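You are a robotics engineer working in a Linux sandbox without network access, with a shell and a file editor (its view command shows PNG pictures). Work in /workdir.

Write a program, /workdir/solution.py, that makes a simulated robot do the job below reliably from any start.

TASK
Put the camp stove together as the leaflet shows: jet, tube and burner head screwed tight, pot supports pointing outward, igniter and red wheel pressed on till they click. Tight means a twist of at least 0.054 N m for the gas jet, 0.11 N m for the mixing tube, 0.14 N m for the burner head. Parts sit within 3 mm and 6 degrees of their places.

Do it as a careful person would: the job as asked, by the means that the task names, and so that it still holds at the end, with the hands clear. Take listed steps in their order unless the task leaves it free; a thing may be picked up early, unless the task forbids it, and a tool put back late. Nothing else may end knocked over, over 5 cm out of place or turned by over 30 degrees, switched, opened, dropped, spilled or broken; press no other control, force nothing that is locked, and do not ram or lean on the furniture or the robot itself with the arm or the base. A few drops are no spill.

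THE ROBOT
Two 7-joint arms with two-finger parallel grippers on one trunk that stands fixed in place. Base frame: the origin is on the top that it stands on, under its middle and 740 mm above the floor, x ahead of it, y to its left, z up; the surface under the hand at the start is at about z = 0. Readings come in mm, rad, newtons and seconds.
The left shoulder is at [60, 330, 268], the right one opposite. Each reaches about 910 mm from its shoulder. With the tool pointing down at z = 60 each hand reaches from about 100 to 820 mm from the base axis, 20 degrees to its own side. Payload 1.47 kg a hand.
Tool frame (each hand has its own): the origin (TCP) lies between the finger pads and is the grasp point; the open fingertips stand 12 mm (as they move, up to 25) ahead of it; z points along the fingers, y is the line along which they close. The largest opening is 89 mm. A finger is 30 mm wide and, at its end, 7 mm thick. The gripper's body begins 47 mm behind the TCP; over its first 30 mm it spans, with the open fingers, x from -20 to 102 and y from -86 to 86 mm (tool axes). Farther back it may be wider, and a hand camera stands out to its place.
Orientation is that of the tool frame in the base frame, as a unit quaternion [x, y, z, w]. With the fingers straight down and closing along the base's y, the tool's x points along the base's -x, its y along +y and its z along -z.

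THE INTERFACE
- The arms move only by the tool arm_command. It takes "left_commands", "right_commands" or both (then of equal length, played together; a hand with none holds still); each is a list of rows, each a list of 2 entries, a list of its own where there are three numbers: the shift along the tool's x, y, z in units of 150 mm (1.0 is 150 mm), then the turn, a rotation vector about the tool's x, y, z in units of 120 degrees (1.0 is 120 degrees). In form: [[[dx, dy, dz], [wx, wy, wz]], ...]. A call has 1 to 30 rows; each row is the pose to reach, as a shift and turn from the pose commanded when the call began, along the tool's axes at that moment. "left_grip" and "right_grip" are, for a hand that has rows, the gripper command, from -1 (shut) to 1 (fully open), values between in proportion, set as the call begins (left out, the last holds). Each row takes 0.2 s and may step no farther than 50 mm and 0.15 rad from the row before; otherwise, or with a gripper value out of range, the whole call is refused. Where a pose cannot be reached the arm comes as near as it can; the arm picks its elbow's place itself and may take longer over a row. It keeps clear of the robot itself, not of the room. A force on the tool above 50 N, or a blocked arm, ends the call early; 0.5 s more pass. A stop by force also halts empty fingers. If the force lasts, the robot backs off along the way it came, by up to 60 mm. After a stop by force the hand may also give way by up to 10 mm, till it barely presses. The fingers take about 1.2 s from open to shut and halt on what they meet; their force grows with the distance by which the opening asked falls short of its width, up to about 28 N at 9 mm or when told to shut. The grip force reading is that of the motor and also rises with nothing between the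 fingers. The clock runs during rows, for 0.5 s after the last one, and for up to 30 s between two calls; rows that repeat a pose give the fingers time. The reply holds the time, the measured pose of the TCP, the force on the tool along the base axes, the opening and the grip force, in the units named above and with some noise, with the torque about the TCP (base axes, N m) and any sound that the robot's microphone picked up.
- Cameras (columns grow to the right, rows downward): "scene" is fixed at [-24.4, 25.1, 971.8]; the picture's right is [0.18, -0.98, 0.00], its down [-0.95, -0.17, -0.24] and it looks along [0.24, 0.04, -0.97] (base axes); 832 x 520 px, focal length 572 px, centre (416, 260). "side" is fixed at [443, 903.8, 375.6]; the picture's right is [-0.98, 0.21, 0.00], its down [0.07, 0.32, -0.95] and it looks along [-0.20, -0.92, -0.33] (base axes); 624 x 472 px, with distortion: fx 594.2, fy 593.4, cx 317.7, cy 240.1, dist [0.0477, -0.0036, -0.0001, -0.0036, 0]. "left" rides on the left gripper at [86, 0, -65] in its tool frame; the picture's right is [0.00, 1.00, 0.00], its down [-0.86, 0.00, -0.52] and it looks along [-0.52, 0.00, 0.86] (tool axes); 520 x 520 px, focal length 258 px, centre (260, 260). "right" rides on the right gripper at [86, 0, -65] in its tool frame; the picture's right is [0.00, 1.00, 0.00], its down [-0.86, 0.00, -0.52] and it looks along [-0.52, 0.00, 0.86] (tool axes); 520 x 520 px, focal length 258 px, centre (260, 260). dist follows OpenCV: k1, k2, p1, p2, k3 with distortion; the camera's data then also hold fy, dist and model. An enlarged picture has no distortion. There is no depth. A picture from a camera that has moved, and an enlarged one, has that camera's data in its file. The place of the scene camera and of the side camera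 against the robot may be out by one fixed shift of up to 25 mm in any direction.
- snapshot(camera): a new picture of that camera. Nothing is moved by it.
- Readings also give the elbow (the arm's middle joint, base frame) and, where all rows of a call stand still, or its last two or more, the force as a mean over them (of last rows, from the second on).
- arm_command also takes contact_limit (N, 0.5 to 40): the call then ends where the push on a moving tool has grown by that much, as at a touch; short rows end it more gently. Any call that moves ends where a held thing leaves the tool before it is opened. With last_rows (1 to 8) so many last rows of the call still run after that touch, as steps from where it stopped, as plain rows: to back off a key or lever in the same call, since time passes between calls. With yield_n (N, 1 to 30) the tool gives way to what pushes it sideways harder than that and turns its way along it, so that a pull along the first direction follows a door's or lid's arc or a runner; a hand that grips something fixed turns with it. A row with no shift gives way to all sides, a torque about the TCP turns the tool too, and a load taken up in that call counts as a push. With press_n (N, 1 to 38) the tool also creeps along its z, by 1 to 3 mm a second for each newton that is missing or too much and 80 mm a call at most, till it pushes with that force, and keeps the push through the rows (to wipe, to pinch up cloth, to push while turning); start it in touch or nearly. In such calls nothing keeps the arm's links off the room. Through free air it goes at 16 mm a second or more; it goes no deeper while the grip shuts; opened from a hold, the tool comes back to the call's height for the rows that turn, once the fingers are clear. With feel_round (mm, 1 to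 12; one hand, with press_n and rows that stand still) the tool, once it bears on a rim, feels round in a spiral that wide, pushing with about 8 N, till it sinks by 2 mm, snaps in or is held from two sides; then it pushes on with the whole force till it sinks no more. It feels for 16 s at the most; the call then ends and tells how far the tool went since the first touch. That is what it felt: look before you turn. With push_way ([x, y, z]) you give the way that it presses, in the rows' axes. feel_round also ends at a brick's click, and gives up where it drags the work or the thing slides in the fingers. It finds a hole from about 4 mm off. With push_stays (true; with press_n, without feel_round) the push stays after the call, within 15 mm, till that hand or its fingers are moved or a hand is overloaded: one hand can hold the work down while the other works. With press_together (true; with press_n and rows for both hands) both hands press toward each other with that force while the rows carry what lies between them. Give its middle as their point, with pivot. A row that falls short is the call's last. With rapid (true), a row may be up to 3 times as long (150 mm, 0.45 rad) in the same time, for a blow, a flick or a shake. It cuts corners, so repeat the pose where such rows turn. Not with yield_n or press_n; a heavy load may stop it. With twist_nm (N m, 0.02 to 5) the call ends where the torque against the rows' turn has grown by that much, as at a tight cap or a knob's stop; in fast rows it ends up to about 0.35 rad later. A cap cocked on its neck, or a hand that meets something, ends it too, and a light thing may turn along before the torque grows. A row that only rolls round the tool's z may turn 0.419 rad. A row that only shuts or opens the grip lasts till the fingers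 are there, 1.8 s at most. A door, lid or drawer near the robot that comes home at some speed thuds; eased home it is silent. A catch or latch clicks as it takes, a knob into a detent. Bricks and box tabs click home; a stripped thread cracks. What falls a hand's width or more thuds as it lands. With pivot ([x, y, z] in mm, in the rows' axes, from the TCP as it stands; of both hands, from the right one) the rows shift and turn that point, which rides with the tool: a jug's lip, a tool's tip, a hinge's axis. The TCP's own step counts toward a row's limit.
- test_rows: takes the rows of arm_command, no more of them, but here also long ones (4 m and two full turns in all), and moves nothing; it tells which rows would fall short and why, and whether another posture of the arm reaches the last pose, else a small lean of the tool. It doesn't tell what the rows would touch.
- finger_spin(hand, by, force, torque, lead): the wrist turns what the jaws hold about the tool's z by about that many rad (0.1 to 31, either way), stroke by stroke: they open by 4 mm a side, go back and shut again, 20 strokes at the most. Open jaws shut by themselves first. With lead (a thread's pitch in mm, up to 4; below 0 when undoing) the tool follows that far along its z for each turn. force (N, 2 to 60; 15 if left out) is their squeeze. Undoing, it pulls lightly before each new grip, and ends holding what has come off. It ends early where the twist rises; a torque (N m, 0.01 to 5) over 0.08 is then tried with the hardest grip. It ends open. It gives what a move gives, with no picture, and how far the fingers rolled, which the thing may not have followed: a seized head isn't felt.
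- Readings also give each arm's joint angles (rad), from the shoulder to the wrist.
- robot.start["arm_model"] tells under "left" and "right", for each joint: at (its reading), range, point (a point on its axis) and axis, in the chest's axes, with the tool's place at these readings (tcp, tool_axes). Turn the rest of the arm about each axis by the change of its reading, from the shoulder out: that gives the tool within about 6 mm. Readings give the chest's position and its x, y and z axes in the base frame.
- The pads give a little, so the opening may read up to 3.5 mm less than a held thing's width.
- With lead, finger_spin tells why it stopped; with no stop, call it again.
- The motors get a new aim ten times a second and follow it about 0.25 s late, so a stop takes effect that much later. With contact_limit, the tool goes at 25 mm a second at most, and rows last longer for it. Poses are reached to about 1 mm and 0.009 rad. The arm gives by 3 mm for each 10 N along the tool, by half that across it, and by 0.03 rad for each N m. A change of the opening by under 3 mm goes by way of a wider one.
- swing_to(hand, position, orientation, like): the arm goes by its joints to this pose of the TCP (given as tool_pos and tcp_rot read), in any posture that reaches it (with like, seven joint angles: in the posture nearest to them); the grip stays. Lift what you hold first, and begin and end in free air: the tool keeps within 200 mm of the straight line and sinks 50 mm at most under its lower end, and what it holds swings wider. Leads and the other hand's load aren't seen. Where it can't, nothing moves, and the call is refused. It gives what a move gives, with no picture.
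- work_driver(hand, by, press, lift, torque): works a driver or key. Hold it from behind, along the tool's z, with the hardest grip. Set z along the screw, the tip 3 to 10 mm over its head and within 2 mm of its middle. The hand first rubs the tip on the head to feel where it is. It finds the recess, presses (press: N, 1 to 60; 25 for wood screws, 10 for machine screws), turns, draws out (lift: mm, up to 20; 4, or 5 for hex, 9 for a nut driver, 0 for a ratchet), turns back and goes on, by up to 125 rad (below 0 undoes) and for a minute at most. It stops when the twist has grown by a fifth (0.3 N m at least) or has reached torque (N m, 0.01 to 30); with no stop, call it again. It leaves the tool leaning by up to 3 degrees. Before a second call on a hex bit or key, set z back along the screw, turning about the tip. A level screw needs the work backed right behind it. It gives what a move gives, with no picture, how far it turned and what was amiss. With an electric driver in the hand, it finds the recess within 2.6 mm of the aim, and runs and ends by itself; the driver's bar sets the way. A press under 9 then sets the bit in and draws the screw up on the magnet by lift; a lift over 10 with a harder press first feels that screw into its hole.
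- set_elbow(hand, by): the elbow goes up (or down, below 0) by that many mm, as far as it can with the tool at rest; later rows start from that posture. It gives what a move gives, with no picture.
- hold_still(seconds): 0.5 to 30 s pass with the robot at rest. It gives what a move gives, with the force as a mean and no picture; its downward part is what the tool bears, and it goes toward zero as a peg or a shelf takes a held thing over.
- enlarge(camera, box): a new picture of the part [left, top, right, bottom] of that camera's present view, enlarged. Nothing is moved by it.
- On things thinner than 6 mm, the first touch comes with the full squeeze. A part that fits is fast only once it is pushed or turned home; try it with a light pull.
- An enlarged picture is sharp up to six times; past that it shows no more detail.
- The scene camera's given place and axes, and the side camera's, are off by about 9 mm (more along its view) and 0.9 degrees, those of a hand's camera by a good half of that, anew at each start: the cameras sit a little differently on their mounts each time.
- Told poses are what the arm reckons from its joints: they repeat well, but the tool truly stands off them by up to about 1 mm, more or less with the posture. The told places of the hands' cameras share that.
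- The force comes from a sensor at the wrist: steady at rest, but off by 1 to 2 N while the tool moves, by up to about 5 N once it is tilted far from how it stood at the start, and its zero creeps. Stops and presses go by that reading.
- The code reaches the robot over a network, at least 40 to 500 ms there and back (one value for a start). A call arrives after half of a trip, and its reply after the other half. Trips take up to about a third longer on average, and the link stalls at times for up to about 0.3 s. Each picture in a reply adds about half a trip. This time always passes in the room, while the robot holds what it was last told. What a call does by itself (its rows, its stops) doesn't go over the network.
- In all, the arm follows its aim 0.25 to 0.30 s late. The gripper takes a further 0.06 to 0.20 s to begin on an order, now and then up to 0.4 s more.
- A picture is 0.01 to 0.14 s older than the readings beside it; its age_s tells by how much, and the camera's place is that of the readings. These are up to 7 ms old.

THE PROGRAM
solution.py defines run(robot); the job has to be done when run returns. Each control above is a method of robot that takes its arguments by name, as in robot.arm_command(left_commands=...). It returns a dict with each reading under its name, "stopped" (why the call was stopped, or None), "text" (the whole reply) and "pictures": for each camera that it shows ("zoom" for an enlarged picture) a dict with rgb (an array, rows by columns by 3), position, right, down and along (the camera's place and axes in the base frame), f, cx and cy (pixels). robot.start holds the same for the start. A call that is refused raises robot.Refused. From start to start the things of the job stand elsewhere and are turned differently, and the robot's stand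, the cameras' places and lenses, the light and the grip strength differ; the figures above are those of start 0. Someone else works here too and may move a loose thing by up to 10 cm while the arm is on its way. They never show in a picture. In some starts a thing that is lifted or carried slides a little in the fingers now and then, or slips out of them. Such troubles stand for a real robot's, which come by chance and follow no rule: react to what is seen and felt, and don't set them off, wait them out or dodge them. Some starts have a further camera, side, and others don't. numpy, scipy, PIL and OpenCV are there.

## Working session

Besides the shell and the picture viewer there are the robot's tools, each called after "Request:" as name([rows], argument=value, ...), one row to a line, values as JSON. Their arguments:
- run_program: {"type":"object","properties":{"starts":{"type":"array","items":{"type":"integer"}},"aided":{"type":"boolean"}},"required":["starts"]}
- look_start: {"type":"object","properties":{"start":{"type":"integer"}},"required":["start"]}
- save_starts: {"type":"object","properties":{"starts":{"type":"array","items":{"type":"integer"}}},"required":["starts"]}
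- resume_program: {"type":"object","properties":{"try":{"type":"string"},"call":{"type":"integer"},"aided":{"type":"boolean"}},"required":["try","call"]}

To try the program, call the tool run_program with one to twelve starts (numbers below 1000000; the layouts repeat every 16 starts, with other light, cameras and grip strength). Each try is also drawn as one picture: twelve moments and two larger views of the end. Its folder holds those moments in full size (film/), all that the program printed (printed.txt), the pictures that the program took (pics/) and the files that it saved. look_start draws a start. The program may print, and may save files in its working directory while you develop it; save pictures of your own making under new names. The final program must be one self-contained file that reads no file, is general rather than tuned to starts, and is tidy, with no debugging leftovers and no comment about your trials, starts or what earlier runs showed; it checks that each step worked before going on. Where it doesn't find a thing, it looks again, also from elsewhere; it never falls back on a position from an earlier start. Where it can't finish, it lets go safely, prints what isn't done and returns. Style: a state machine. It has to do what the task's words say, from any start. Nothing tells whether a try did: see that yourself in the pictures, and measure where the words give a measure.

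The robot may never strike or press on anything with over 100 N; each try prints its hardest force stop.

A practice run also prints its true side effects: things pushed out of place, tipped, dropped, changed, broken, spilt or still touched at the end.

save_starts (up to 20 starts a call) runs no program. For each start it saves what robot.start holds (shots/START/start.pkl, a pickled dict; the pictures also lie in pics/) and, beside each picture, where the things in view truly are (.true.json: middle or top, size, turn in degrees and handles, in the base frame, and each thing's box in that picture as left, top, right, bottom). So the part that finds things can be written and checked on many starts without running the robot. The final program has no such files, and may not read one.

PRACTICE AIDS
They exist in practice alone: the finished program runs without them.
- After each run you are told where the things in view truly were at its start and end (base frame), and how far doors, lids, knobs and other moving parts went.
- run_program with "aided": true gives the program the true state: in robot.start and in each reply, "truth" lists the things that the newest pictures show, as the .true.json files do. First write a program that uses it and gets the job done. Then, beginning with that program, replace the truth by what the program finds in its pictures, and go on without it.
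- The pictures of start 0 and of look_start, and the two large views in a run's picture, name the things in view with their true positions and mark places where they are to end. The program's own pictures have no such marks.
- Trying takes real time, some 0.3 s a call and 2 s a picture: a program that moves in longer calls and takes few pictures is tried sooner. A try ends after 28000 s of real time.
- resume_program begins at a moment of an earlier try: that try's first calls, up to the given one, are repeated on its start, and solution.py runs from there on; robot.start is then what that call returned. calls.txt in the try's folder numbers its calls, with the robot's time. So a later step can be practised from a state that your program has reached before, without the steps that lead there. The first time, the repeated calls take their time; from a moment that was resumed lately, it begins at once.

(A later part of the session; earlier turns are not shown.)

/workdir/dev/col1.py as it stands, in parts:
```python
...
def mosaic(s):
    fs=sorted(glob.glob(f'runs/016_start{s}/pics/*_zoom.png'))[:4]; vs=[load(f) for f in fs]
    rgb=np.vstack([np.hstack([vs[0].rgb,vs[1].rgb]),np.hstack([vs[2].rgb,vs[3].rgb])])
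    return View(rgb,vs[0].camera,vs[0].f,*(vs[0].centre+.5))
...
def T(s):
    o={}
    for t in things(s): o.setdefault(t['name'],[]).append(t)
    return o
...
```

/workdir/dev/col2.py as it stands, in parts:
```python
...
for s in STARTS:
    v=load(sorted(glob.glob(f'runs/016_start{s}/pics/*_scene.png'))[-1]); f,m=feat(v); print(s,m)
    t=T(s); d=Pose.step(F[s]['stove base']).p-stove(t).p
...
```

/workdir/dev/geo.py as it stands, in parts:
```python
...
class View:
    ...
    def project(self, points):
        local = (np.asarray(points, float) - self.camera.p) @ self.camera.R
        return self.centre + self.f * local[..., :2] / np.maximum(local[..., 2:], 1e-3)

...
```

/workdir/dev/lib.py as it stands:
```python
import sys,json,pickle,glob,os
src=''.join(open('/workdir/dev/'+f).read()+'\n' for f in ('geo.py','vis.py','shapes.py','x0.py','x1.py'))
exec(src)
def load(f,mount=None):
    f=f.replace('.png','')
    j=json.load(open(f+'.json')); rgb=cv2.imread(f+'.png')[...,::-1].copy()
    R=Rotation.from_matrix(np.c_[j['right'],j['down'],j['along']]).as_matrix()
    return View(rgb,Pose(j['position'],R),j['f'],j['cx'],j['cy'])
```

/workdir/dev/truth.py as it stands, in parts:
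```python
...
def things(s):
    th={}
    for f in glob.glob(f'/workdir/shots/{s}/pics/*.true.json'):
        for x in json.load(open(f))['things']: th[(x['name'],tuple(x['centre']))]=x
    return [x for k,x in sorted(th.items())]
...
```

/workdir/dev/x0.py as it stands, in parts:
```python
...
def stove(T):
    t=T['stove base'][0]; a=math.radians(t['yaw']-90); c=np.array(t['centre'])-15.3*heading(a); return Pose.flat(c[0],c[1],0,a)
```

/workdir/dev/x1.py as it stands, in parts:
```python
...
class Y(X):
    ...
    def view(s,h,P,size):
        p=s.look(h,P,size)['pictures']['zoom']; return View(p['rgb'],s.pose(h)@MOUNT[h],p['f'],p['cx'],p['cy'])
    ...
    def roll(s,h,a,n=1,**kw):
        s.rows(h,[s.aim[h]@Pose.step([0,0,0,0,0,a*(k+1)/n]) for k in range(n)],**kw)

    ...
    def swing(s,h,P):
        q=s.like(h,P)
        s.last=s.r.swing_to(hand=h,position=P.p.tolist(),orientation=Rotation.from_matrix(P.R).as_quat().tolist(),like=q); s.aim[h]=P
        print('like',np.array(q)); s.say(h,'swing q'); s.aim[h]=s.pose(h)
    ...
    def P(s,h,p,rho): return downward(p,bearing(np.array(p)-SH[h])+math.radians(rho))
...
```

View /tmp/m.png

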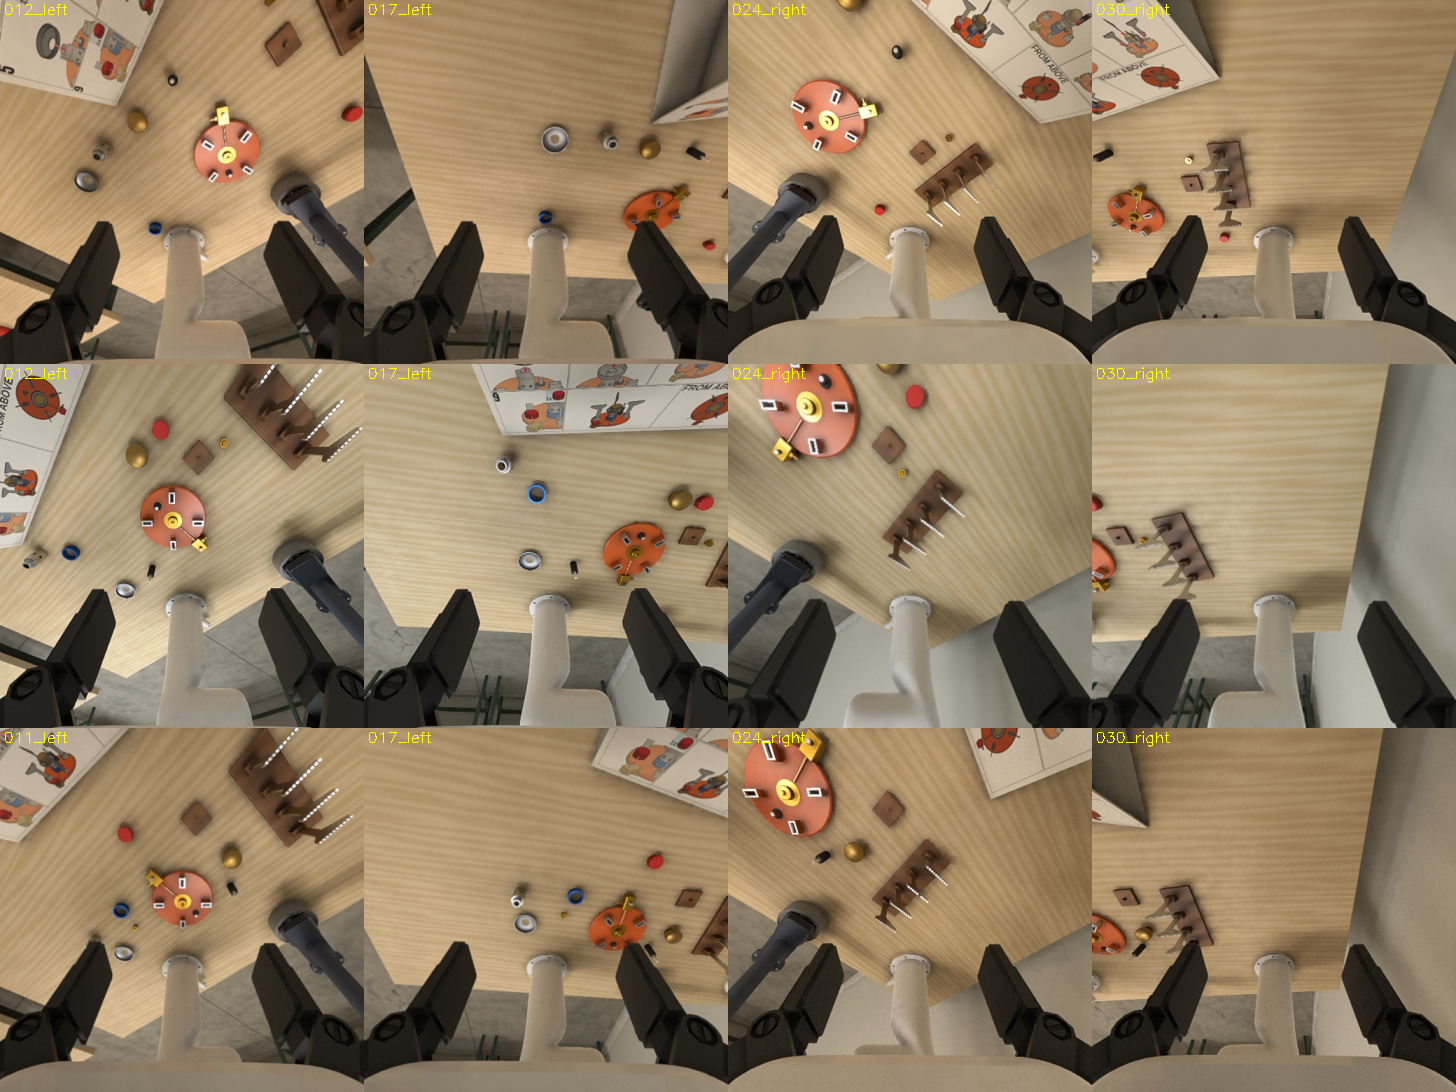

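```bash
mkdir -p /workdir/src; cd /workdir; cat > src/a_geo.py <<'E'
"""Puts the camp stove together: looks for the parts, fits them in the leaflet's order and checks each one.

Lengths are in mm, angles in rad, forces in N and torques in N m.
"""
import math
from dataclasses import dataclass, field
from enum import Enum, auto
from functools import cached_property

import cv2
import numpy as np
from scipy.optimize import least_squares
from scipy.spatial.transform import Rotation

# ---------------------------------------------------------------- geometry

UP = np.array([0.0, 0.0, 1.0])
DEG = math.pi / 180


def unit(v):
    v = np.asarray(v, float)
    return v / np.maximum(np.linalg.norm(v, axis=-1, keepdims=True), 1e-12)


def wrap(angle):
    return (angle + math.pi) % math.tau - math.pi


def heading(angle):
    return np.array([math.cos(angle), math.sin(angle), 0.0])


def bearing(v):
    return math.atan2(v[1], v[0])


def span(v):
    """The length of a vector as seen from above."""
    return math.hypot(v[0], v[1])


def angle_between(a, b):
    return math.acos(np.clip(a @ b, -1, 1))


def ticks(a, b, gap):
    return np.linspace(a, b, max(2, math.ceil(np.linalg.norm(np.subtract(b, a)) / gap) + 1))


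class Pose:
    def __init__(self, p=(0, 0, 0), R=None):
        self.p = np.array(p, float)
        self.R = np.eye(3) if R is None else np.array(R, float)

    @staticmethod
    def flat(x, y, z=0.0, yaw=0.0):
        return Pose((x, y, z), Rotation.from_rotvec(UP * yaw).as_matrix())

    @staticmethod
    def step(v):
        return Pose(v[:3], Rotation.from_rotvec(v[3:]).as_matrix())

    @staticmethod
    def turn(x=0.0, y=0.0, z=0.0):
        return Pose.step([0, 0, 0, x, y, z])

    def __matmul__(self, other):
        return Pose(self.R @ other.p + self.p, self.R @ other.R)

    def __call__(self, points):
        return np.asarray(points, float) @ self.R.T + self.p

    def inverse(self):
        return Pose(-self.R.T @ self.p, self.R.T)

    def moved(self, shift):
        return Pose(self.p + shift, self.R)

    def at_height(self, z):
        return self.moved(UP * (z - self.p[2]))

    def vector(self):
        return np.r_[self.p, Rotation.from_matrix(self.R).as_rotvec()]

    @property
    def yaw(self):
        return bearing(self.R[:, 0])

    @property
    def axis(self):
        return self.R[:, 2]


class Lathe:
    """A solid of revolution, given by its (radius, height) profile."""

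    def __init__(self, profile, at=(0, 0), smooth=()):
        self.profile = np.array(profile, float)
        self.at = np.array([at[0], at[1], 0.0])
        self.creases = [k for k, (r, _) in enumerate(profile) if r > 0 and k not in smooth]

    def surface(self, gap):
        rings = np.vstack([ticks(a, b, gap) for a, b in zip(self.profile, self.profile[1:])])
        return self.at + np.array([heading(a) * r + UP * z for r, z in rings
                                   for a in np.linspace(0, math.tau, 1 + int(math.tau * r / gap), endpoint=False)])

    def edges(self, eye, gap):
        eye = eye - self.at
        points, tangents = [], []
        for r, z in self.profile[self.creases]:
            a = np.linspace(0, math.tau, max(16, int(math.tau * r / gap)), endpoint=False)
            points.append(np.c_[r * np.cos(a), r * np.sin(a), np.full_like(a, z)])
            tangents.append(np.c_[-np.sin(a), np.cos(a), np.zeros_like(a)])
        for (r0, z0), (r1, z1) in zip(self.profile, self.profile[1:]):
            if abs(z1 - z0) < 0.3:
                continue
            cos = (r0 + (r1 - r0) * (eye[2] - z0) / (z1 - z0)) / max(span(eye), 1e-6)
            if abs(cos) >= 1:
                continue
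            n = max(1, int(math.hypot(r1 - r0, z1 - z0) / gap))
            t = (np.arange(n)[:, None] + 0.5) / n
            for side in (-1, 1):
                out = heading(bearing(eye) + side * math.acos(cos))
                along = out * (r1 - r0) + UP * (z1 - z0)
                points.append(out * r0 + UP * z0 + t * along)
                tangents.append(np.tile(unit(along), (n, 1)))
        return np.vstack(points) + self.at, np.vstack(tangents)

    def hides(self, points, eye):
        p, d = points - self.at, unit(eye - points)
        hidden = np.zeros(len(p), bool)
        with np.errstate(all="ignore"):
            for (r0, z0), (r1, z1) in zip(self.profile, self.profile[1:]):
                if abs(z1 - z0) < 1e-6:
                    t = (z0 - p[:, 2]) / d[:, 2]
                    r = np.hypot(p[:, 0] + t * d[:, 0], p[:, 1] + t * d[:, 1])
                    hidden |= (t > 0.3) & (r > min(r0, r1)) & (r < max(r0, r1))
                    continue
                slope = (r1 - r0) / (z1 - z0)
                r, grow = r0 + slope * (p[:, 2] - z0), slope * d[:, 2]
                a = d[:, 0] ** 2 + d[:, 1] ** 2 - grow ** 2
                b = p[:, 0] * d[:, 0] + p[:, 1] * d[:, 1] - r * grow
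                root = np.sqrt(b * b - a * (p[:, 0] ** 2 + p[:, 1] ** 2 - r * r))
                for t in ((-b - root) / a, (-b + root) / a):
                    z = p[:, 2] + t * d[:, 2]
                    hidden |= (t > 0.3) & (z > min(z0, z1)) & (z < max(z0, z1))
        return hidden


class Block:
    """A convex solid between two matching polygons; lines are the edges that show in a picture."""

    def __init__(self, bottom, top, pose=None, lines=None):
        pose = pose or Pose()
        self.low, self.high = low, high = pose(bottom), pose(top)
        nxt = np.roll(np.arange(len(low)), -1)
        self.lines = (np.concatenate([np.stack(pair, 1) for pair in ((low, low[nxt]), (high, high[nxt]), (low, high))])
                      if lines is None else pose(np.reshape(lines, (-1, 2, 3))))
        cap = np.cross(low[1] - low[0], low[2] - low[1])
        self.normals = unit(np.vstack([np.cross(low[nxt] - low, high - low), cap, cap]))
        anchors = np.vstack([low, low[0], high[0]])
        self.normals *= np.sign(np.sum(self.normals * (anchors - (low + high).mean(0) / 2), 1))[:, None]
        self.offsets = np.sum(self.normals * anchors, 1)

    def surface(self, gap):
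        rims = list(ticks(self.low, self.high, gap * math.sqrt(len(self.low))))
        for cap in (self.low, self.high):
            rims += list(ticks(cap, np.broadcast_to(cap.mean(0), cap.shape), gap * 3))
        return np.vstack([ticks(a, b, gap) for rim in rims for a, b in ring_of(list(rim))])

    def edges(self, eye, gap):
        points, tangents = [np.zeros((0, 3))], [np.zeros((0, 3))]
        for a, b in self.lines:
            n = max(1, int(np.linalg.norm(b - a) / gap))
            points.append(a + (np.arange(n)[:, None] + 0.5) / n * (b - a))
            tangents.append(np.tile(unit(b - a), (n, 1)))
        return np.vstack(points), np.vstack(tangents)

    def hides(self, points, eye):
        rate = unit(eye - points) @ self.normals.T
        rate[np.abs(rate) < 1e-9] = 1e-9
        t = (self.offsets - 0.02 - points @ self.normals.T) / rate
        enter = np.where(rate < 0, t, 0).max(1).clip(0)
        leave = np.where(rate > 0, t, np.inf).min(1)
        return leave > enter + 0.1


def rectangle(x0, x1, y0, y1, z):
    return [(x0, y0, z), (x1, y0, z), (x1, y1, z), (x0, y1, z)]


def hexagon(r, z):
    return [heading(k * 60 * DEG) * r + UP * z for k in range(6)]


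def ring_of(corners):
    return list(zip(corners, corners[1:] + corners[:1]))


def box(x0, x1, y0, y1, z0, z1, pose=None, lines=None):
    return Block(rectangle(x0, x1, y0, y1, z0), rectangle(x0, x1, y0, y1, z1), pose, lines)


def plate(polygon, thickness, lines=None):
    return Block([(x, -thickness / 2, z) for x, z in polygon], [(x, thickness / 2, z) for x, z in polygon], lines=lines)


def surface_of(solids, gap):
    points = np.vstack([solid.surface(gap) for solid in solids])
    return points[np.unique(np.round(points / (0.7 * gap)), axis=0, return_index=True)[1]]


E
cat > dev/leaf.py <<'E'
exec(open('/workdir/dev/col1.py').read().split("if __name__")[0])
F=pickle.load(open('dev/scene_fits.pkl','rb'))
ims=[]
for s in (1,3,6,13):
    v=mosaic(s); t=T(s); d=Pose.step(F[s]['stove base']).p-stove(t).p
    r=t['leaflet'][0]; P=Pose.flat(*(np.array(r['centre'])+d)[:2],0,math.radians(r['yaw']))
    im=v.rgb[...,::-1].copy()
    c=v.project(P([(-210,-96.5,0),(210,-96.5,0),(210,38,265),(-210,38,265)]))
    cv2.polylines(im,[c.astype(np.int32)],True,(0,255,0),2)
    r=t['peg block'][0]; P=Pose.flat(*(np.array(r['centre'])+d)[:2],0,math.radians(r['yaw']))
    c=v.project(P(rectangle(-22.5,22.5,-22.5,22.5,9))); cv2.polylines(im,[c.astype(np.int32)],True,(0,255,0),1)
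    ims.append(cv2.resize(im,None,fx=.42,fy=.42,interpolation=cv2.INTER_AREA))
cv2.imwrite('/tmp/m.png',np.vstack([np.hstack(ims[:2]),np.hstack(ims[2:])]))
E
python dev/leaf.py
```

```text
(no output)
```

View /tmp/m.png

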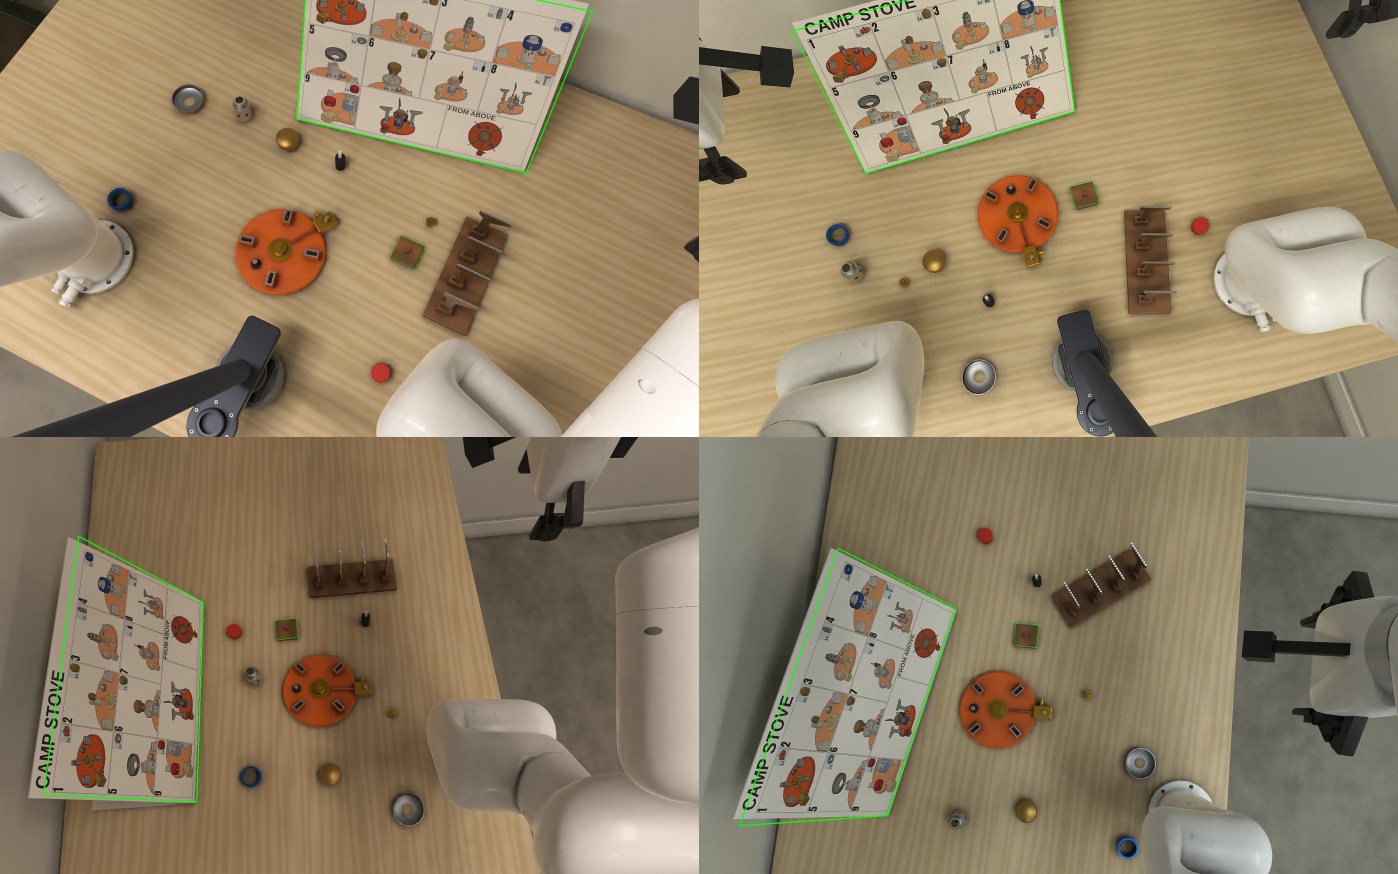

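```bash
cd /workdir; cat > src/b_things.py <<'E'
# ---------------------------------------------------------------- what the things look like and where they go

@dataclass(eq=False)
class Kind:
    name: str
    solids: list
    colour: tuple = ()      # log red/green, log green/blue and log green, each less the table's
    slack: tuple = ()       # how far the colour may stray
    patch: tuple = ()       # inner radius, outer radius and height of the ring that shows the colour
    border: float = 0.0     # the radius from which the bare table shows
    length: float = 0.0     # half the length over which an oblong thing's patch is drawn out along its y
    period: float = 0.0     # the turn after which it looks the same; 0 for a round thing
    width: float = 0.0      # where it is gripped: the width, and the fingertips' height over its bottom
    hold: float = 0.0
    seats: tuple = ()       # where it ends, in the stove's frame
    entry: float = 0.0      # the height in that frame at which its bottom meets its counterpart
    twist: float = 0.0      # the twist to which it is screwed
    clicks: bool = False

    @cached_property
    def cloud(self):
        extent = np.ptp(surface_of(self.solids, 50), axis=0).max()
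        return surface_of(self.solids, np.clip(extent / 30, 3, 14))

    @cached_property
    def height(self):
        return self.cloud[:, 2].max()

    @cached_property
    def middle(self):
        return (self.cloud.min(0) + self.cloud.max(0)) / 2

    @cached_property
    def size(self):
        return np.ptp(self.cloud, axis=0).max()

    def turns(self, gap):
        """Its differently looking turns about the upright."""
        return [Pose.turn(z=a) for a in np.arange(0, max(self.period, gap) - 1e-6, gap)]


def support_solids():
    teeth = [(36 - 2.65 * k, 92 - 1.4 * (k % 2)) for k in range(21)]
    rim = [(-7, 0), (7, 0), (7, 66), (36, 82), *teeth, (-17, 82), (-7, 72.5)]
    lines = [((a[0], y, a[1]), (b[0], y, b[1])) for y in (-1.5, 1.5) for a, b in ring_of(rim)]
    lines += [((x, -1.5, z), (x, 1.5, z)) for x, z in rim]
    return [plate([(-7, 0), (7, 0), (7, 80), (-7, 80)], 3, lines),
            plate([(7, 66), (36, 82), (36, 90.6), (-17, 90.6), (-17, 82), (-7, 72.5)], 3, [])]


SOCKETS = tuple(Pose.turn(z=(45 + 90 * k) * DEG) @ Pose((55, 0, 12)) for k in range(4))
SLOTS = tuple(Pose((-9.5, 48 * (k - 1.5), 10)) for k in range(4))
LEAN_IN_SLOT = Pose.turn(y=1.9 * DEG)

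BASE = Kind("stove base", [
    Lathe([(0, 2.5), (74.87, 2.5), (74.87, 8.8), (71.95, 12), (0, 12)]),
    Lathe([(20, 12), (20, 14), (10.95, 14), (10.95, 25), (9.95, 26), (3.5, 26), (3.5, 33.3), (2.95, 34), (0, 34)],
          smooth=(0, 5, 6)),
    Lathe([(8.95, 12), (8.95, 15), (4, 15), (4, 28), (3, 29), (0, 29)], at=(-46, 0)),
    Lathe([(4, 21), (4, 32), (3, 33), (0, 33)], at=(92, 0)),
    box(70.4, 105.4, -11.7, 11.7, 2.6, 21),
    *(box(-11.5, 11.5, -6.1, 6.1, 0, 20, socket) for socket in SOCKETS),
    *(box(-1, 1, -1, 1, 0, 1, socket, ring_of(rectangle(-9, 9, -3.5, 3.5, 20))) for socket in SOCKETS)],
    (0.58, 0.3, -0.45), (0.25, 0.5, 0.7), (30, 70, 12), 80, period=math.tau)
REST = Kind("slotted rest", [box(-36.8, 36.8, -94.3, 94.3, 0, 9.8),
                             *(box(-12, 12, -6.8, 6.8, 0, 17.7, slot) for slot in SLOTS)],
            (0.18, 0.05, -0.8), (0.15, 0.2, 0.5), (0, 32, 10), 46, length=58, period=math.tau)
PEG_BLOCK = Kind("peg block", [box(-22.5, 22.5, -22.5, 22.5, 0, 9), Lathe([(3, 9), (3, 21), (0, 21)])],
                 (0.18, 0.05, -0.65), (0.15, 0.2, 0.5), (6, 20, 9), 32, period=90 * DEG)
BOARD = [(-210, -96.5, 0), (210, -96.5, 0), (210, 55, 265), (-210, 55, 265)]
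LEAFLET = Kind("leaflet", [Block(*([(x, -96.5, 0), (x, 96.5, 0), (x, 55, 265)] for x in (-210, 210)),
                                 lines=ring_of(BOARD))],
               (-0.11, -0.22, 0.2), (0.08, 0.12, 0.45), period=math.tau)

JET = Kind("gas jet", [Block(hexagon(8, 0), hexagon(8, 12)), Block(hexagon(5, 12), hexagon(3, 16))],
           (0.13, 0.65, -0.4), (0.15, 0.5, 0.9), (0, 6.5, 10), 12, period=60 * DEG,
           width=13.9, hold=3, seats=(Pose((0, 0, 26)),), entry=34, twist=0.10)
TUBE = Kind("mixing tube", [Lathe([(0, 0), (14.5, 0), (14.5, 44), (13.5, 45), (10, 45), (10, 56), (9, 57), (6.85, 57),
                                   (6.85, 1)], smooth=(8,))],
            (-0.09, -0.17, -0.3), (0.1, 0.15, 1.0), (0, 13, 50), 20,
            width=29, hold=20, seats=(Pose((0, 0, 14)),), entry=42, twist=0.19)
COLLAR = Kind("air collar", [Lathe([(15.25, 0), (19.5, 0), (19.5, 16), (18.9, 16.6), (16.2, 16.6), (15.25, 15.6),
                                    (15.25, 0)], smooth=(2, 6))],
              (-0.58, -0.69, -0.7), (0.45, 0.3, 1.0), (15, 19, 14), 25,
              width=39, hold=5, seats=(Pose((0, 0, 14)),), entry=71)
GUARD = Kind("wind guard", [Lathe([(10.5, 0), (14, 0), (27.9, 4.4), (28.9, 13.4), (27.3, 13.4), (26, 5.6), (10.5, 2.4),
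                                   (10.5, 0)], smooth=(1, 7))],
             (-0.13, -0.23, -0.2), (0.1, 0.15, 1.0), (13, 27, 7), 33,
             width=57.5, hold=2.5, seats=(Pose((0, 0, 59)),), entry=71)
HEAD = Kind("burner head", [Lathe([(0, 0), (13.9, 0), (13.9, 14), (20, 14), (20, 26), (15, 28.6), (8, 30.4), (0, 31)],
                                  smooth=(5, 6))],
            (0.12, 0.4, -0.4), (0.12, 0.25, 0.8), (0, 18, 25), 27,
            width=40, hold=14.5, seats=(Pose((0, 0, 61)),), entry=71, twist=0.24)
IGNITER = Kind("igniter", [Lathe([(0, 0), (9, 0), (9, 36), (7, 39), (3, 39), (3, 60), (0.7, 60), (0.7, 67), (0, 67)],
                                 smooth=(2, 6))],
               (-0.09, -0.18, -1.5), (0.2, 0.25, 0.8), (0, 8, 20), 16,
               width=18, hold=19, seats=(Pose((-46, 0, 15)),), entry=29, clicks=True)
SUPPORT = Kind("pot support", support_solids(), period=math.tau, width=3, hold=73, seats=SOCKETS, entry=32)
WHEEL = Kind("valve wheel", [Lathe([(0, 0), (14.85, 0), (14.85, 15.1), (13.05, 17.5), (0, 17.5)])],
             (1.0, -0.09, -0.9), (0.5, 0.2, 0.8), (0, 13, 15), 20,
             width=29.7, hold=3, seats=(Pose((92, 0, 21)),), entry=33, clicks=True)

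ORDER = (JET, TUBE, COLLAR, GUARD, HEAD, IGNITER, SUPPORT, SUPPORT, SUPPORT, SUPPORT, WHEEL)
SMALL_PARTS = (JET, TUBE, COLLAR, GUARD, HEAD, IGNITER, WHEEL)


E
cat > src/c_vision.py <<'E'
# ---------------------------------------------------------------- fitting a shape to the edges in a picture

class View:
    def __init__(self, rgb, camera, f, cx, cy):
        self.rgb, self.camera, self.f = rgb, camera, f
        self.centre = np.array([cx, cy]) - 0.5
        self.size = np.array(rgb.shape[1::-1])

    @staticmethod
    def of(picture, camera=None):
        axes = Rotation.from_matrix(np.c_[picture["right"], picture["down"], picture["along"]]).as_matrix()
        return View(np.asarray(picture["rgb"]), camera or Pose(picture["position"], axes),
                    picture["f"], picture["cx"], picture["cy"])

    @cached_property
    def tone(self):
        return cv2.GaussianBlur(np.sqrt(self.rgb.astype(np.float32) / 255), (0, 0), 0.9)

    @cached_property
    def slopes(self):
        return [cv2.Sobel(self.tone, cv2.CV_32F, dx, 1 - dx) / 8 for dx in (1, 0)]

    @cached_property
    def colour(self):
        """The picture's colours relative to the wooden table's, which takes out the light and the colour cast."""
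        red, green, blue = cv2.split(np.log(cv2.GaussianBlur(self.rgb.astype(np.float32), (0, 0), 0.7) + 6))
        colour = np.dstack([red - green, green - blue, green])
        some = colour[::4, ::4].reshape(-1, 3)
        wood = some[(np.abs(some[:, 0] - 0.16) < 0.16) & (np.abs(some[:, 1] - 0.36) < 0.22) & (some[:, 2] > 4.2)]
        return colour - np.median(wood if len(wood) else some, 0)

    @cached_property
    def bare(self):
        return self.likeness((0, 0, -0.1), (0.07, 0.12, 0.8))

    def likeness(self, colour, slack):
        return np.exp(-np.sum(((self.colour - colour) / slack) ** 2, -1) ** 2 / 2).astype(np.float32)

    def shrunk(self, factor):
        size = np.round(self.size * factor).astype(int)
        factor = size[0] / self.size[0]
        rgb = cv2.resize(self.rgb, tuple(size), interpolation=cv2.INTER_AREA)
        return View(rgb, self.camera, self.f * factor, *((self.centre + 0.5) * factor))

    def project(self, points):
        local = (np.asarray(points, float) - self.camera.p) @ self.camera.R
        return self.centre + self.f * local[..., :2] / np.maximum(local[..., 2:], 1e-3)

    def scale(self, point):
        return self.f / max((point - self.camera.p) @ self.camera.axis, 1.0)

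    def contains(self, pixels, margin=0):
        return np.all((pixels > margin) & (pixels < self.size - 1 - margin), -1)

    def read(self, image, points, outside=0.0):
        """The values of a one-channel image at points in the room."""
        pixels = self.project(points)
        return np.where(self.contains(pixels), sample(image, pixels), outside)


def sample(image, pixels):
    flat = pixels.reshape(-1, pixels.shape[-2], 2).astype(np.float32)
    out = cv2.remap(image, flat, None, cv2.INTER_LINEAR, borderMode=cv2.BORDER_REPLICATE)
    return out.reshape(pixels.shape[:-1] + image.shape[2:])


def outline(solids, pose, view, blockers=(), gap=7.0):
    """Points and directions of the edges that show; blockers are (solids, pose) of what may stand before them."""
    eye = pose.inverse()(view.camera.p)
    edges = [solid.edges(eye, gap / min(view.scale(pose.p), 20)) for solid in solids]
    points, tangents = (np.vstack(column) for column in zip(*edges))
    keep = view.contains(view.project(pose(points)), 3)
    points, tangents = points[keep], tangents[keep]
    for others, place in [(solids, pose), *blockers]:
        back = place.inverse()
        for solid in others:
            keep = ~solid.hides((back @ pose)(points), back(view.camera.p))
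            points, tangents = points[keep], tangents[keep]
    return points, tangents


def edge_normals(view, pose, points, tangents):
    pixels = view.project(pose(points))
    along = unit(view.project(pose(points + 0.1 * tangents)) - pixels)
    return pixels, along, np.c_[-along[:, 1], along[:, 0]]


def nearest_edges(view, pixels, along, normals, reach):
    steps = np.arange(-reach - 1, reach + 2)
    line = pixels[:, None] + steps[:, None] * normals[:, None]
    profile = sum(sample(view.tone, line + k * along[:, None]) for k in (-2, 0, 2)) / 3
    slope = np.linalg.norm(profile[:, 2:] - profile[:, :-2], axis=2) / 2
    before, here, after = slope[:, :-2], slope[:, 1:-1], slope[:, 2:]
    peaks = np.where((here >= before) & (here > after), here, 0)
    steps = steps[2:-2]
    best = (np.minimum(peaks, 0.03) * np.exp(-0.5 * (steps / (0.6 * reach)) ** 2)).argmax(1)
    a, b, c, peak = (values[np.arange(len(best)), best] for values in (before, here, after, peaks))
    offset = steps[best] + np.clip(0.5 * (a - c) / np.minimum(a - 2 * b + c, -1e-9), -0.5, 0.5)
    return offset, np.clip((peak - 0.003) / 0.007, 0, 1)


def refine(solids, pose, view, spread, blockers=(), reaches=(8, 6, 4, 3, 3)):
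    """Moves the pose onto the edges, within the spread of each of its six freedoms; gives the share that matches."""
    spread = np.array(spread, float)
    free = np.flatnonzero(spread)
    start, quality = pose, 0.0
    for reach in reaches:
        points, tangents = outline(solids, pose, view, blockers)
        if len(points) < 8:
            return pose, 0.0
        pixels, along, normals = edge_normals(view, pose, points, tangents)
        offsets, weights = nearest_edges(view, pixels, along, normals, reach)
        nudged = [view.project((pose @ Pose.step(np.eye(6)[k] * 1e-4))(points)) for k in free]
        rows = np.stack([np.sum((u - pixels) * normals, 1) / 1e-4 for u in nudged], 1)
        stiffness = 9 / spread[free] ** 2
        drift = (start.inverse() @ pose).vector()[free]
        step = np.zeros(6)
        for _ in range(8):
            weight = weights / (1 + ((offsets - rows @ step[free]) / max(0.7, reach / 4)) ** 2)
            step[free] = np.linalg.solve(rows.T @ (rows * weight[:, None]) + np.diag(stiffness),
                                         rows.T @ (weight * offsets) - stiffness * drift)
        pose = pose @ Pose.step(step)
        quality = float(np.mean(weights * (np.abs(offsets - rows @ step[free]) < 1.2)))
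    return pose, quality


def edge_score(view, pixels, normals):
    gx, gy = (sample(slope, pixels) for slope in view.slopes)
    across = np.linalg.norm(gx * normals[..., :1] + gy * normals[..., 1:], axis=-1)
    along = np.linalg.norm(gy * normals[..., :1] - gx * normals[..., 1:], axis=-1)
    return (np.tanh((across - along).clip(0) / 0.025) * view.contains(pixels)).mean(-1)


def search(solids, poses, view, shifts, blockers=(), keep=3):
    """The best few of the poses, each tried at all of the shifts."""
    found = []
    for pose in poses:
        points, tangents = outline(solids, pose, view, blockers, gap=4.0)
        if len(points) < 8:
            continue
        pick = np.linspace(0, len(points) - 1, min(len(points), 250)).astype(int)
        _, _, normals = edge_normals(view, pose, points[pick], tangents[pick])
        score = edge_score(view, view.project(pose(points[pick]) + shifts[:, None]), normals)
        for _ in range(keep):
            k = score.argmax()
            found.append((score[k], pose.moved(shifts[k])))
            score[np.linalg.norm(shifts - shifts[k], axis=1) < 1.5] = -1
    return [pose for _, pose in sorted(found, key=lambda item: -item[0])[:keep]]


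def locate(solids, poses, view, radius, spread, blockers=(), plane=((1, 0, 0), (0, 1, 0)), steps=16):
    """The pose and quality of the best fit within a radius of one of the poses."""
    step = max(0.35, radius / steps)
    a, b = (grid.ravel() for grid in np.meshgrid(*[ticks(-radius, radius, step)] * 2))
    shifts = (np.outer(a, plane[0]) + np.outer(b, plane[1]))[np.hypot(a, b) <= radius]
    coarse = view.shrunk(np.clip(1.3 / (step * view.scale(poses[0].p)), 0.1, 1.0))
    fits = []
    for pose in search(solids, poses, coarse, shifts, blockers):
        pose, _ = refine(solids, pose, coarse, spread, blockers, (4, 3, 3))
        fits.append(refine(solids, pose, view, spread, blockers))
    return max(fits, key=lambda fit: fit[1], default=(poses[0], 0.0))


E
cat > src/d_find.py <<'E'
# ---------------------------------------------------------------- finding things on the table

WORK_AREA = (np.array([350.0, 0.0, 0.0]), 650)


@dataclass
class Sighting:
    kind: Kind
    pose: Pose
    score: float


def table_grid(centre, radius, gap):
    steps = np.arange(-radius, radius + gap / 2, gap)
    x, y = np.meshgrid(centre[0] + steps, centre[1] + steps)
    return np.dstack([x, y, np.zeros_like(x)])


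def colour_peaks(view, kind, area, count=3):
    """Places that show the kind's colour with bare table around, as (score, pose)."""
    inner, outer, height = kind.patch
    gap = max(2.0, outer / 7)
    grid = table_grid(*area, gap)
    inside = view.read(view.likeness(kind.colour, kind.slack) * (1 - view.bare), grid + UP * height, 0.15)
    around = view.read(view.bare, grid, 0.4)
    best, turned = np.zeros(inside.shape), np.zeros(inside.shape)
    for yaw in np.arange(0, math.pi, 12 * DEG) if kind.length else [0.0]:
        cells = table_grid((0, 0), math.ceil((kind.border + kind.length + 10) / gap) * gap, gap)
        x, y, _ = np.moveaxis(Pose.turn(z=-yaw)(cells), -1, 0)
        r = np.hypot(x, (np.abs(y) - kind.length).clip(0))
        means = [cv2.filter2D(image, -1, mask / mask.sum()) for image, mask in (
            (inside, (r >= inner) & (r <= outer)), (around, (r >= kind.border) & (r <= kind.border + 10)))]
        score = means[0] * means[1]
        turned[score > best] = yaw
        best = np.maximum(best, score)
    peaks = []
    while len(peaks) < count and best.max() > 0.12:
        k = np.unravel_index(best.argmax(), best.shape)
        peaks.append((best[k], Pose.flat(*grid[k], turned[k])))
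        best[np.linalg.norm(grid - grid[k], axis=-1) < kind.border + kind.length + 10] = 0
    return peaks


def sightings(view, kind, area, blockers=()):
    found = []
    for score, place in colour_peaks(view, kind, area):
        if found and score < 0.4 * found[0].score:
            break
        turns = [Pose.turn(z=a * DEG) for a in (-8, -4, 0, 4, 8)] if kind.length else kind.turns(8 * DEG)
        pose, quality = locate(kind.solids, [place @ turn for turn in turns], view, 5 + 0.1 * kind.border + 0.2 * kind.length,
                               (8, 8, 0, 0, 0, 0.3 * bool(kind.period)), blockers, steps=6)
        found.append(Sighting(kind, pose, math.sqrt(score) * quality))
    return found


def sight_leaflet(view, facing):
    """The leaflet, told by paper just inside its board's outline and table just outside; it faces a given point."""
    paper = view.likeness(LEAFLET.colour, LEAFLET.slack) - view.bare
    left, right, _, top = np.array(BOARD, float)
    up = unit(top - left)
    rim = [(p, up) for p in ticks(left, right, 30)[1:-1]]
    rim += [(corner + up * t, unit(other - corner)) for corner, other in ((left, right), (right, left))
            for t in ticks(15, 200, 25)]
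    points, inward = (np.array(column) for column in zip(*rim))
    grid = table_grid(*WORK_AREA, 10).reshape(-1, 3)
    fits = []
    for yaw in np.arange(0, math.tau, 3 * DEG):
        turn = Pose.turn(z=yaw)
        toward = (facing - grid) @ turn.R
        places = grid[(toward[:, 1] < -180) & (toward[:, 1] > -600) & (np.abs(toward[:, 0]) < 300), None]
        if len(places):
            score = np.mean(view.read(paper, places + turn(points + 12 * inward))
                            - view.read(paper, places + turn(points - 12 * inward)), 1) / 2
            fits.append(Sighting(LEAFLET, turn.moved(places[score.argmax(), 0]), score.max()))
    best = max(fits, key=lambda fit: fit.score)
    best.pose, _ = locate(LEAFLET.solids, [best.pose @ Pose.turn(z=a * DEG) for a in (-2, 0, 2)], view, 12,
                          (10, 10, 0, 0, 0, 0.05), steps=6)
    return best


E
cat > dev/env.py <<'E'
import sys,json,pickle,glob,os,time
sys.path.insert(0,'/workdir/dev'); from truth import things
exec(''.join(open(f).read() for f in sorted(glob.glob('/workdir/src/*.py'))))
np.set_printoptions(precision=2,suppress=True,linewidth=200)
def load(f):
    f=f.replace('.png',''); j=json.load(open(f+'.json')); j['rgb']=cv2.imread(f+'.png')[...,::-1].copy(); return View.of(j)
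def T(s):
    o={}
    for t in things(s%16): o.setdefault(t['name'],[]).append(t)
    return o
def true_pose(t):
    c=np.array(t['centre'],float); a=math.radians(t['yaw'])
    if t['name']=='stove base': a-=math.pi/2; c=c-15.3*heading(a)
    return Pose.flat(c[0],c[1],0,a)
def draw(v,items,name=None,scale=1):
    im=cv2.resize(np.clip(v.rgb[...,::-1]*1.1,0,255).astype(np.uint8),None,fx=scale,fy=scale)
    for solids,pose,bl in items:
        for u in v.project(pose(outline(solids,pose,v,bl,3/scale)[0])): im[int(round((u[1]+.5)*scale-.5)),int(round((u[0]+.5)*scale-.5))]=(0,255,0)
    if name: cv2.imwrite(name,im)
    return im
STARTS=[1,2,3,4,5,6,7,9,11,13,14,15]
E
cat > dev/t_find.py <<'E'
exec(open('/workdir/dev/env.py').read())
for s in STARTS:
    t0=time.time(); v=load(sorted(glob.glob(f'runs/016_start{s}/pics/*_scene.png'))[-1]); t=T(s)
    b=max(sightings(v,BASE,WORK_AREA),key=lambda x:x.score); S=true_pose(t['stove base'][0]); d=b.pose.p-S.p
    line=f'{s:2} base {span(d):.0f} {math.degrees(wrap(b.pose.yaw-S.yaw)):.0f} {b.score:.2f}'
    L=sight_leaflet(v,b.pose.p); P=true_pose(t['leaflet'][0]); line+=f' leaf {span(L.pose.p-P.p-d):.0f} {math.degrees(wrap(L.pose.yaw-P.yaw)):.0f} {L.score:.2f} |'
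    for k in (REST,PEG_BLOCK,*SMALL_PARTS):
        P=true_pose(t[k.name][0]); f=sightings(v,k,WORK_AREA)
        good=[x.score for x in f if span(x.pose.p-P.p-d)<20]; bad=[x.score for x in f if span(x.pose.p-P.p-d)>=20]
        line+=f' {k.name[-4:]} {max(good,default=0)*100:2.0f}/{max(bad,default=0)*100:2.0f}'
    print(line,'%.1fs'%(time.time()-t0))
E
export OMP_NUM_THREADS=1 OPENBLAS_NUM_THREADS=1; time python dev/t_find.py
```

```text
 1 base 7 1 0.68 leaf 5 0 0.95 | rest 63/19 lock 78/51  jet 43/40 tube  0/44 llar 65/ 0 uard 86/34 head 86/ 0 iter 66/86 heel 79/ 0 3.7s
 2 base 15 -0 0.71 leaf 1 -0 0.86 | rest 70/26 lock 90/48  jet 48/65 tube 58/37 llar 69/ 0 uard 88/21 head 70/ 0 iter 72/34 heel 76/ 0 3.7s
 3 base 20 -0 0.66 leaf 2 -0 0.93 | rest 63/29 lock 80/59  jet 67/48 tube  0/33 llar 71/ 0 uard 91/20 head 82/ 0 iter 73/60 heel 74/ 0 3.9s
 4 base 35 1 0.67 leaf 11 0 0.89 | rest 56/28 lock 77/49  jet 57/45 tube  0/33 llar 71/ 0 uard 91/32 head 87/ 0 iter 77/57 heel 72/ 0 3.8s
 5 base 21 -0 0.68 leaf 4 -1 0.88 | rest 56/24 lock 94/48  jet 57/48 tube  0/40 llar 69/ 0 uard 87/29 head 88/ 0 iter 72/54 heel 75/ 0 3.7s
 6 base 14 1 0.60 leaf 3 -0 0.95 | rest 65/27 lock 84/46  jet 57/46 tube  0/33 llar 71/ 0 uard 84/29 head 98/ 0 iter 67/30 heel 77/ 0 3.6s
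 7 base 23 0 0.59 leaf 4 2 0.83 | rest 61/20 lock 77/48  jet 57/34 tube  0/50 llar 63/ 0 uard 84/12 head 96/ 0 iter 55/48 heel 77/ 0 3.2s
 9 base 19 -1 0.62 leaf 5 -1 0.90 | rest 47/23 lock 84/52  jet 56/31 tube  0/47 llar 70/ 0 uard 89/36 head 90/ 0 iter 71/38 heel 78/ 0 3.4s
11 base 16 1 0.67 leaf 4 -0 0.83 | rest 60/29 lock 81/52  jet 65/36 tube  0/38 llar 70/ 0 uard 86/35 head 78/ 0 iter 68/37 heel 71/ 0 3.4s
13 base 30 1 0.77 leaf 4 -0 0.92 | rest 58/37 lock 83/50  jet 45/53 tube 60/41 llar 61/ 0 uard 83/23 head 96/ 0 iter 68/34 heel 73/ 0 3.4s
14 base 9 1 0.55 leaf 16 -1 0.88 | rest 68/34 lock 70/46  jet 50/44 tube  0/36 llar 68/ 0 uard 91/35 head 93/ 0 iter 76/43 heel 77/ 0 3.5s
15 base 17 0 0.68 leaf 2 1 0.95 | rest 58/24 lock 79/56  jet 55/47 tube  0/43 llar 73/ 0 uard 79/29 head 91/ 0 iter 72/41 heel 79/ 0 3.6s
real	0m43.395s
user	0m42.373s
sys	0m0.972s
```

```bash
cd /workdir; ls src; cat > dev/t_find2.py <<'E'
exec(open('/workdir/dev/env.py').read())
for s in (1,3,7,14):
    v=load(sorted(glob.glob(f'runs/016_start{s}/pics/*_scene.png'))[-1]); t=T(s)
    b=max(sightings(v,BASE,WORK_AREA),key=lambda x:x.score); S=true_pose(t['stove base'][0]); d=b.pose.p-S.p
    allp=[(n,true_pose(x).p+d) for n,l in t.items() for x in l]
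    for k in (TUBE,JET,IGNITER):
        o=[]
        for sc,P in colour_peaks(v,k,WORK_AREA,7):
            n,p=min(allp,key=lambda a:span(a[1]-P.p)); o.append(f'{sc:.2f} '+(n[-5:] if span(p-P.p)<(110 if n=='stove base' else 40) else str(P.p[:2].astype(int))))
        print(s,k.name,' | '.join(o))
E
export OMP_NUM_THREADS=1 OPENBLAS_NUM_THREADS=1; python dev/t_find2.py
```

```text
a_geo.py
b_things.py
c_vision.py
d_find.py
1 mixing tube 0.92 [ 704 -384] | 0.92 [ 706 -414] | 0.92 [ 704 -352] | 0.91 [ 704 -322] | 0.88 [ 704 -444] | 0.85 [ 704 -292] | 0.85 [ 704 -478]
1 gas jet 0.69 s jet | 0.56  base | 0.53  head | 0.42  head | 0.39  head | 0.28  head | 0.28  base
1 igniter 0.80 niter | 0.74 [ 506 -552] | 0.40 [ 736 -466] | 0.38 [-26 -22] | 0.38 [ 742 -492] | 0.36 guard | 0.35  tube
3 mixing tube 0.88 [ 400 -604] | 0.87 [ 288 -604] | 0.87 [ 320 -604] | 0.87 [ 356 -604] | 0.87 [ 514 -604] | 0.87 [ 438 -604] | 0.87 [ 258 -604]
3 gas jet 0.81 s jet | 0.59 [180  60] | 0.52  head | 0.47  head | 0.44  head | 0.32  head | 0.31  base
3 igniter 0.81 niter | 0.75 [654 432] | 0.74 [486 542] | 0.73 [666 536] | 0.55 [482 574] | 0.55 [678 422] | 0.53 [670 472]
7 mixing tube 0.91 [730 446] | 0.87 [720 650] | 0.85 [ 470 -598] | 0.85 [ 242 -602] | 0.84 [ 356 -600] | 0.84 [730 476] | 0.83 [ 422 -598]
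7 gas jet 0.78 s jet | 0.49  head | 0.47  head | 0.44  head | 0.42  base | 0.33  head | 0.28  base
7 igniter 0.68 [722 512] | 0.63 niter | 0.61 [488 570] | 0.56 [474 598] | 0.54 [ 680 -610] | 0.53 [724 542] | 0.51 [ 718 -606]
14 mixing tube 0.85 [770 238] | 0.84 [770 206] | 0.84 [770 268] | 0.84 [770 174] | 0.84 [768 312] | 0.84 [772 144] | 0.69 [560 116]
14 gas jet 0.65 s jet | 0.48  head | 0.47  base | 0.47  head | 0.43  head | 0.31  base | 0.24  base
14 igniter 0.85 niter | 0.62 [540 378] | 0.59 [542 422] | 0.54 [562 364] | 0.49 [576 468] | 0.46 [608 372] | 0.35 [ 64 -44]
```

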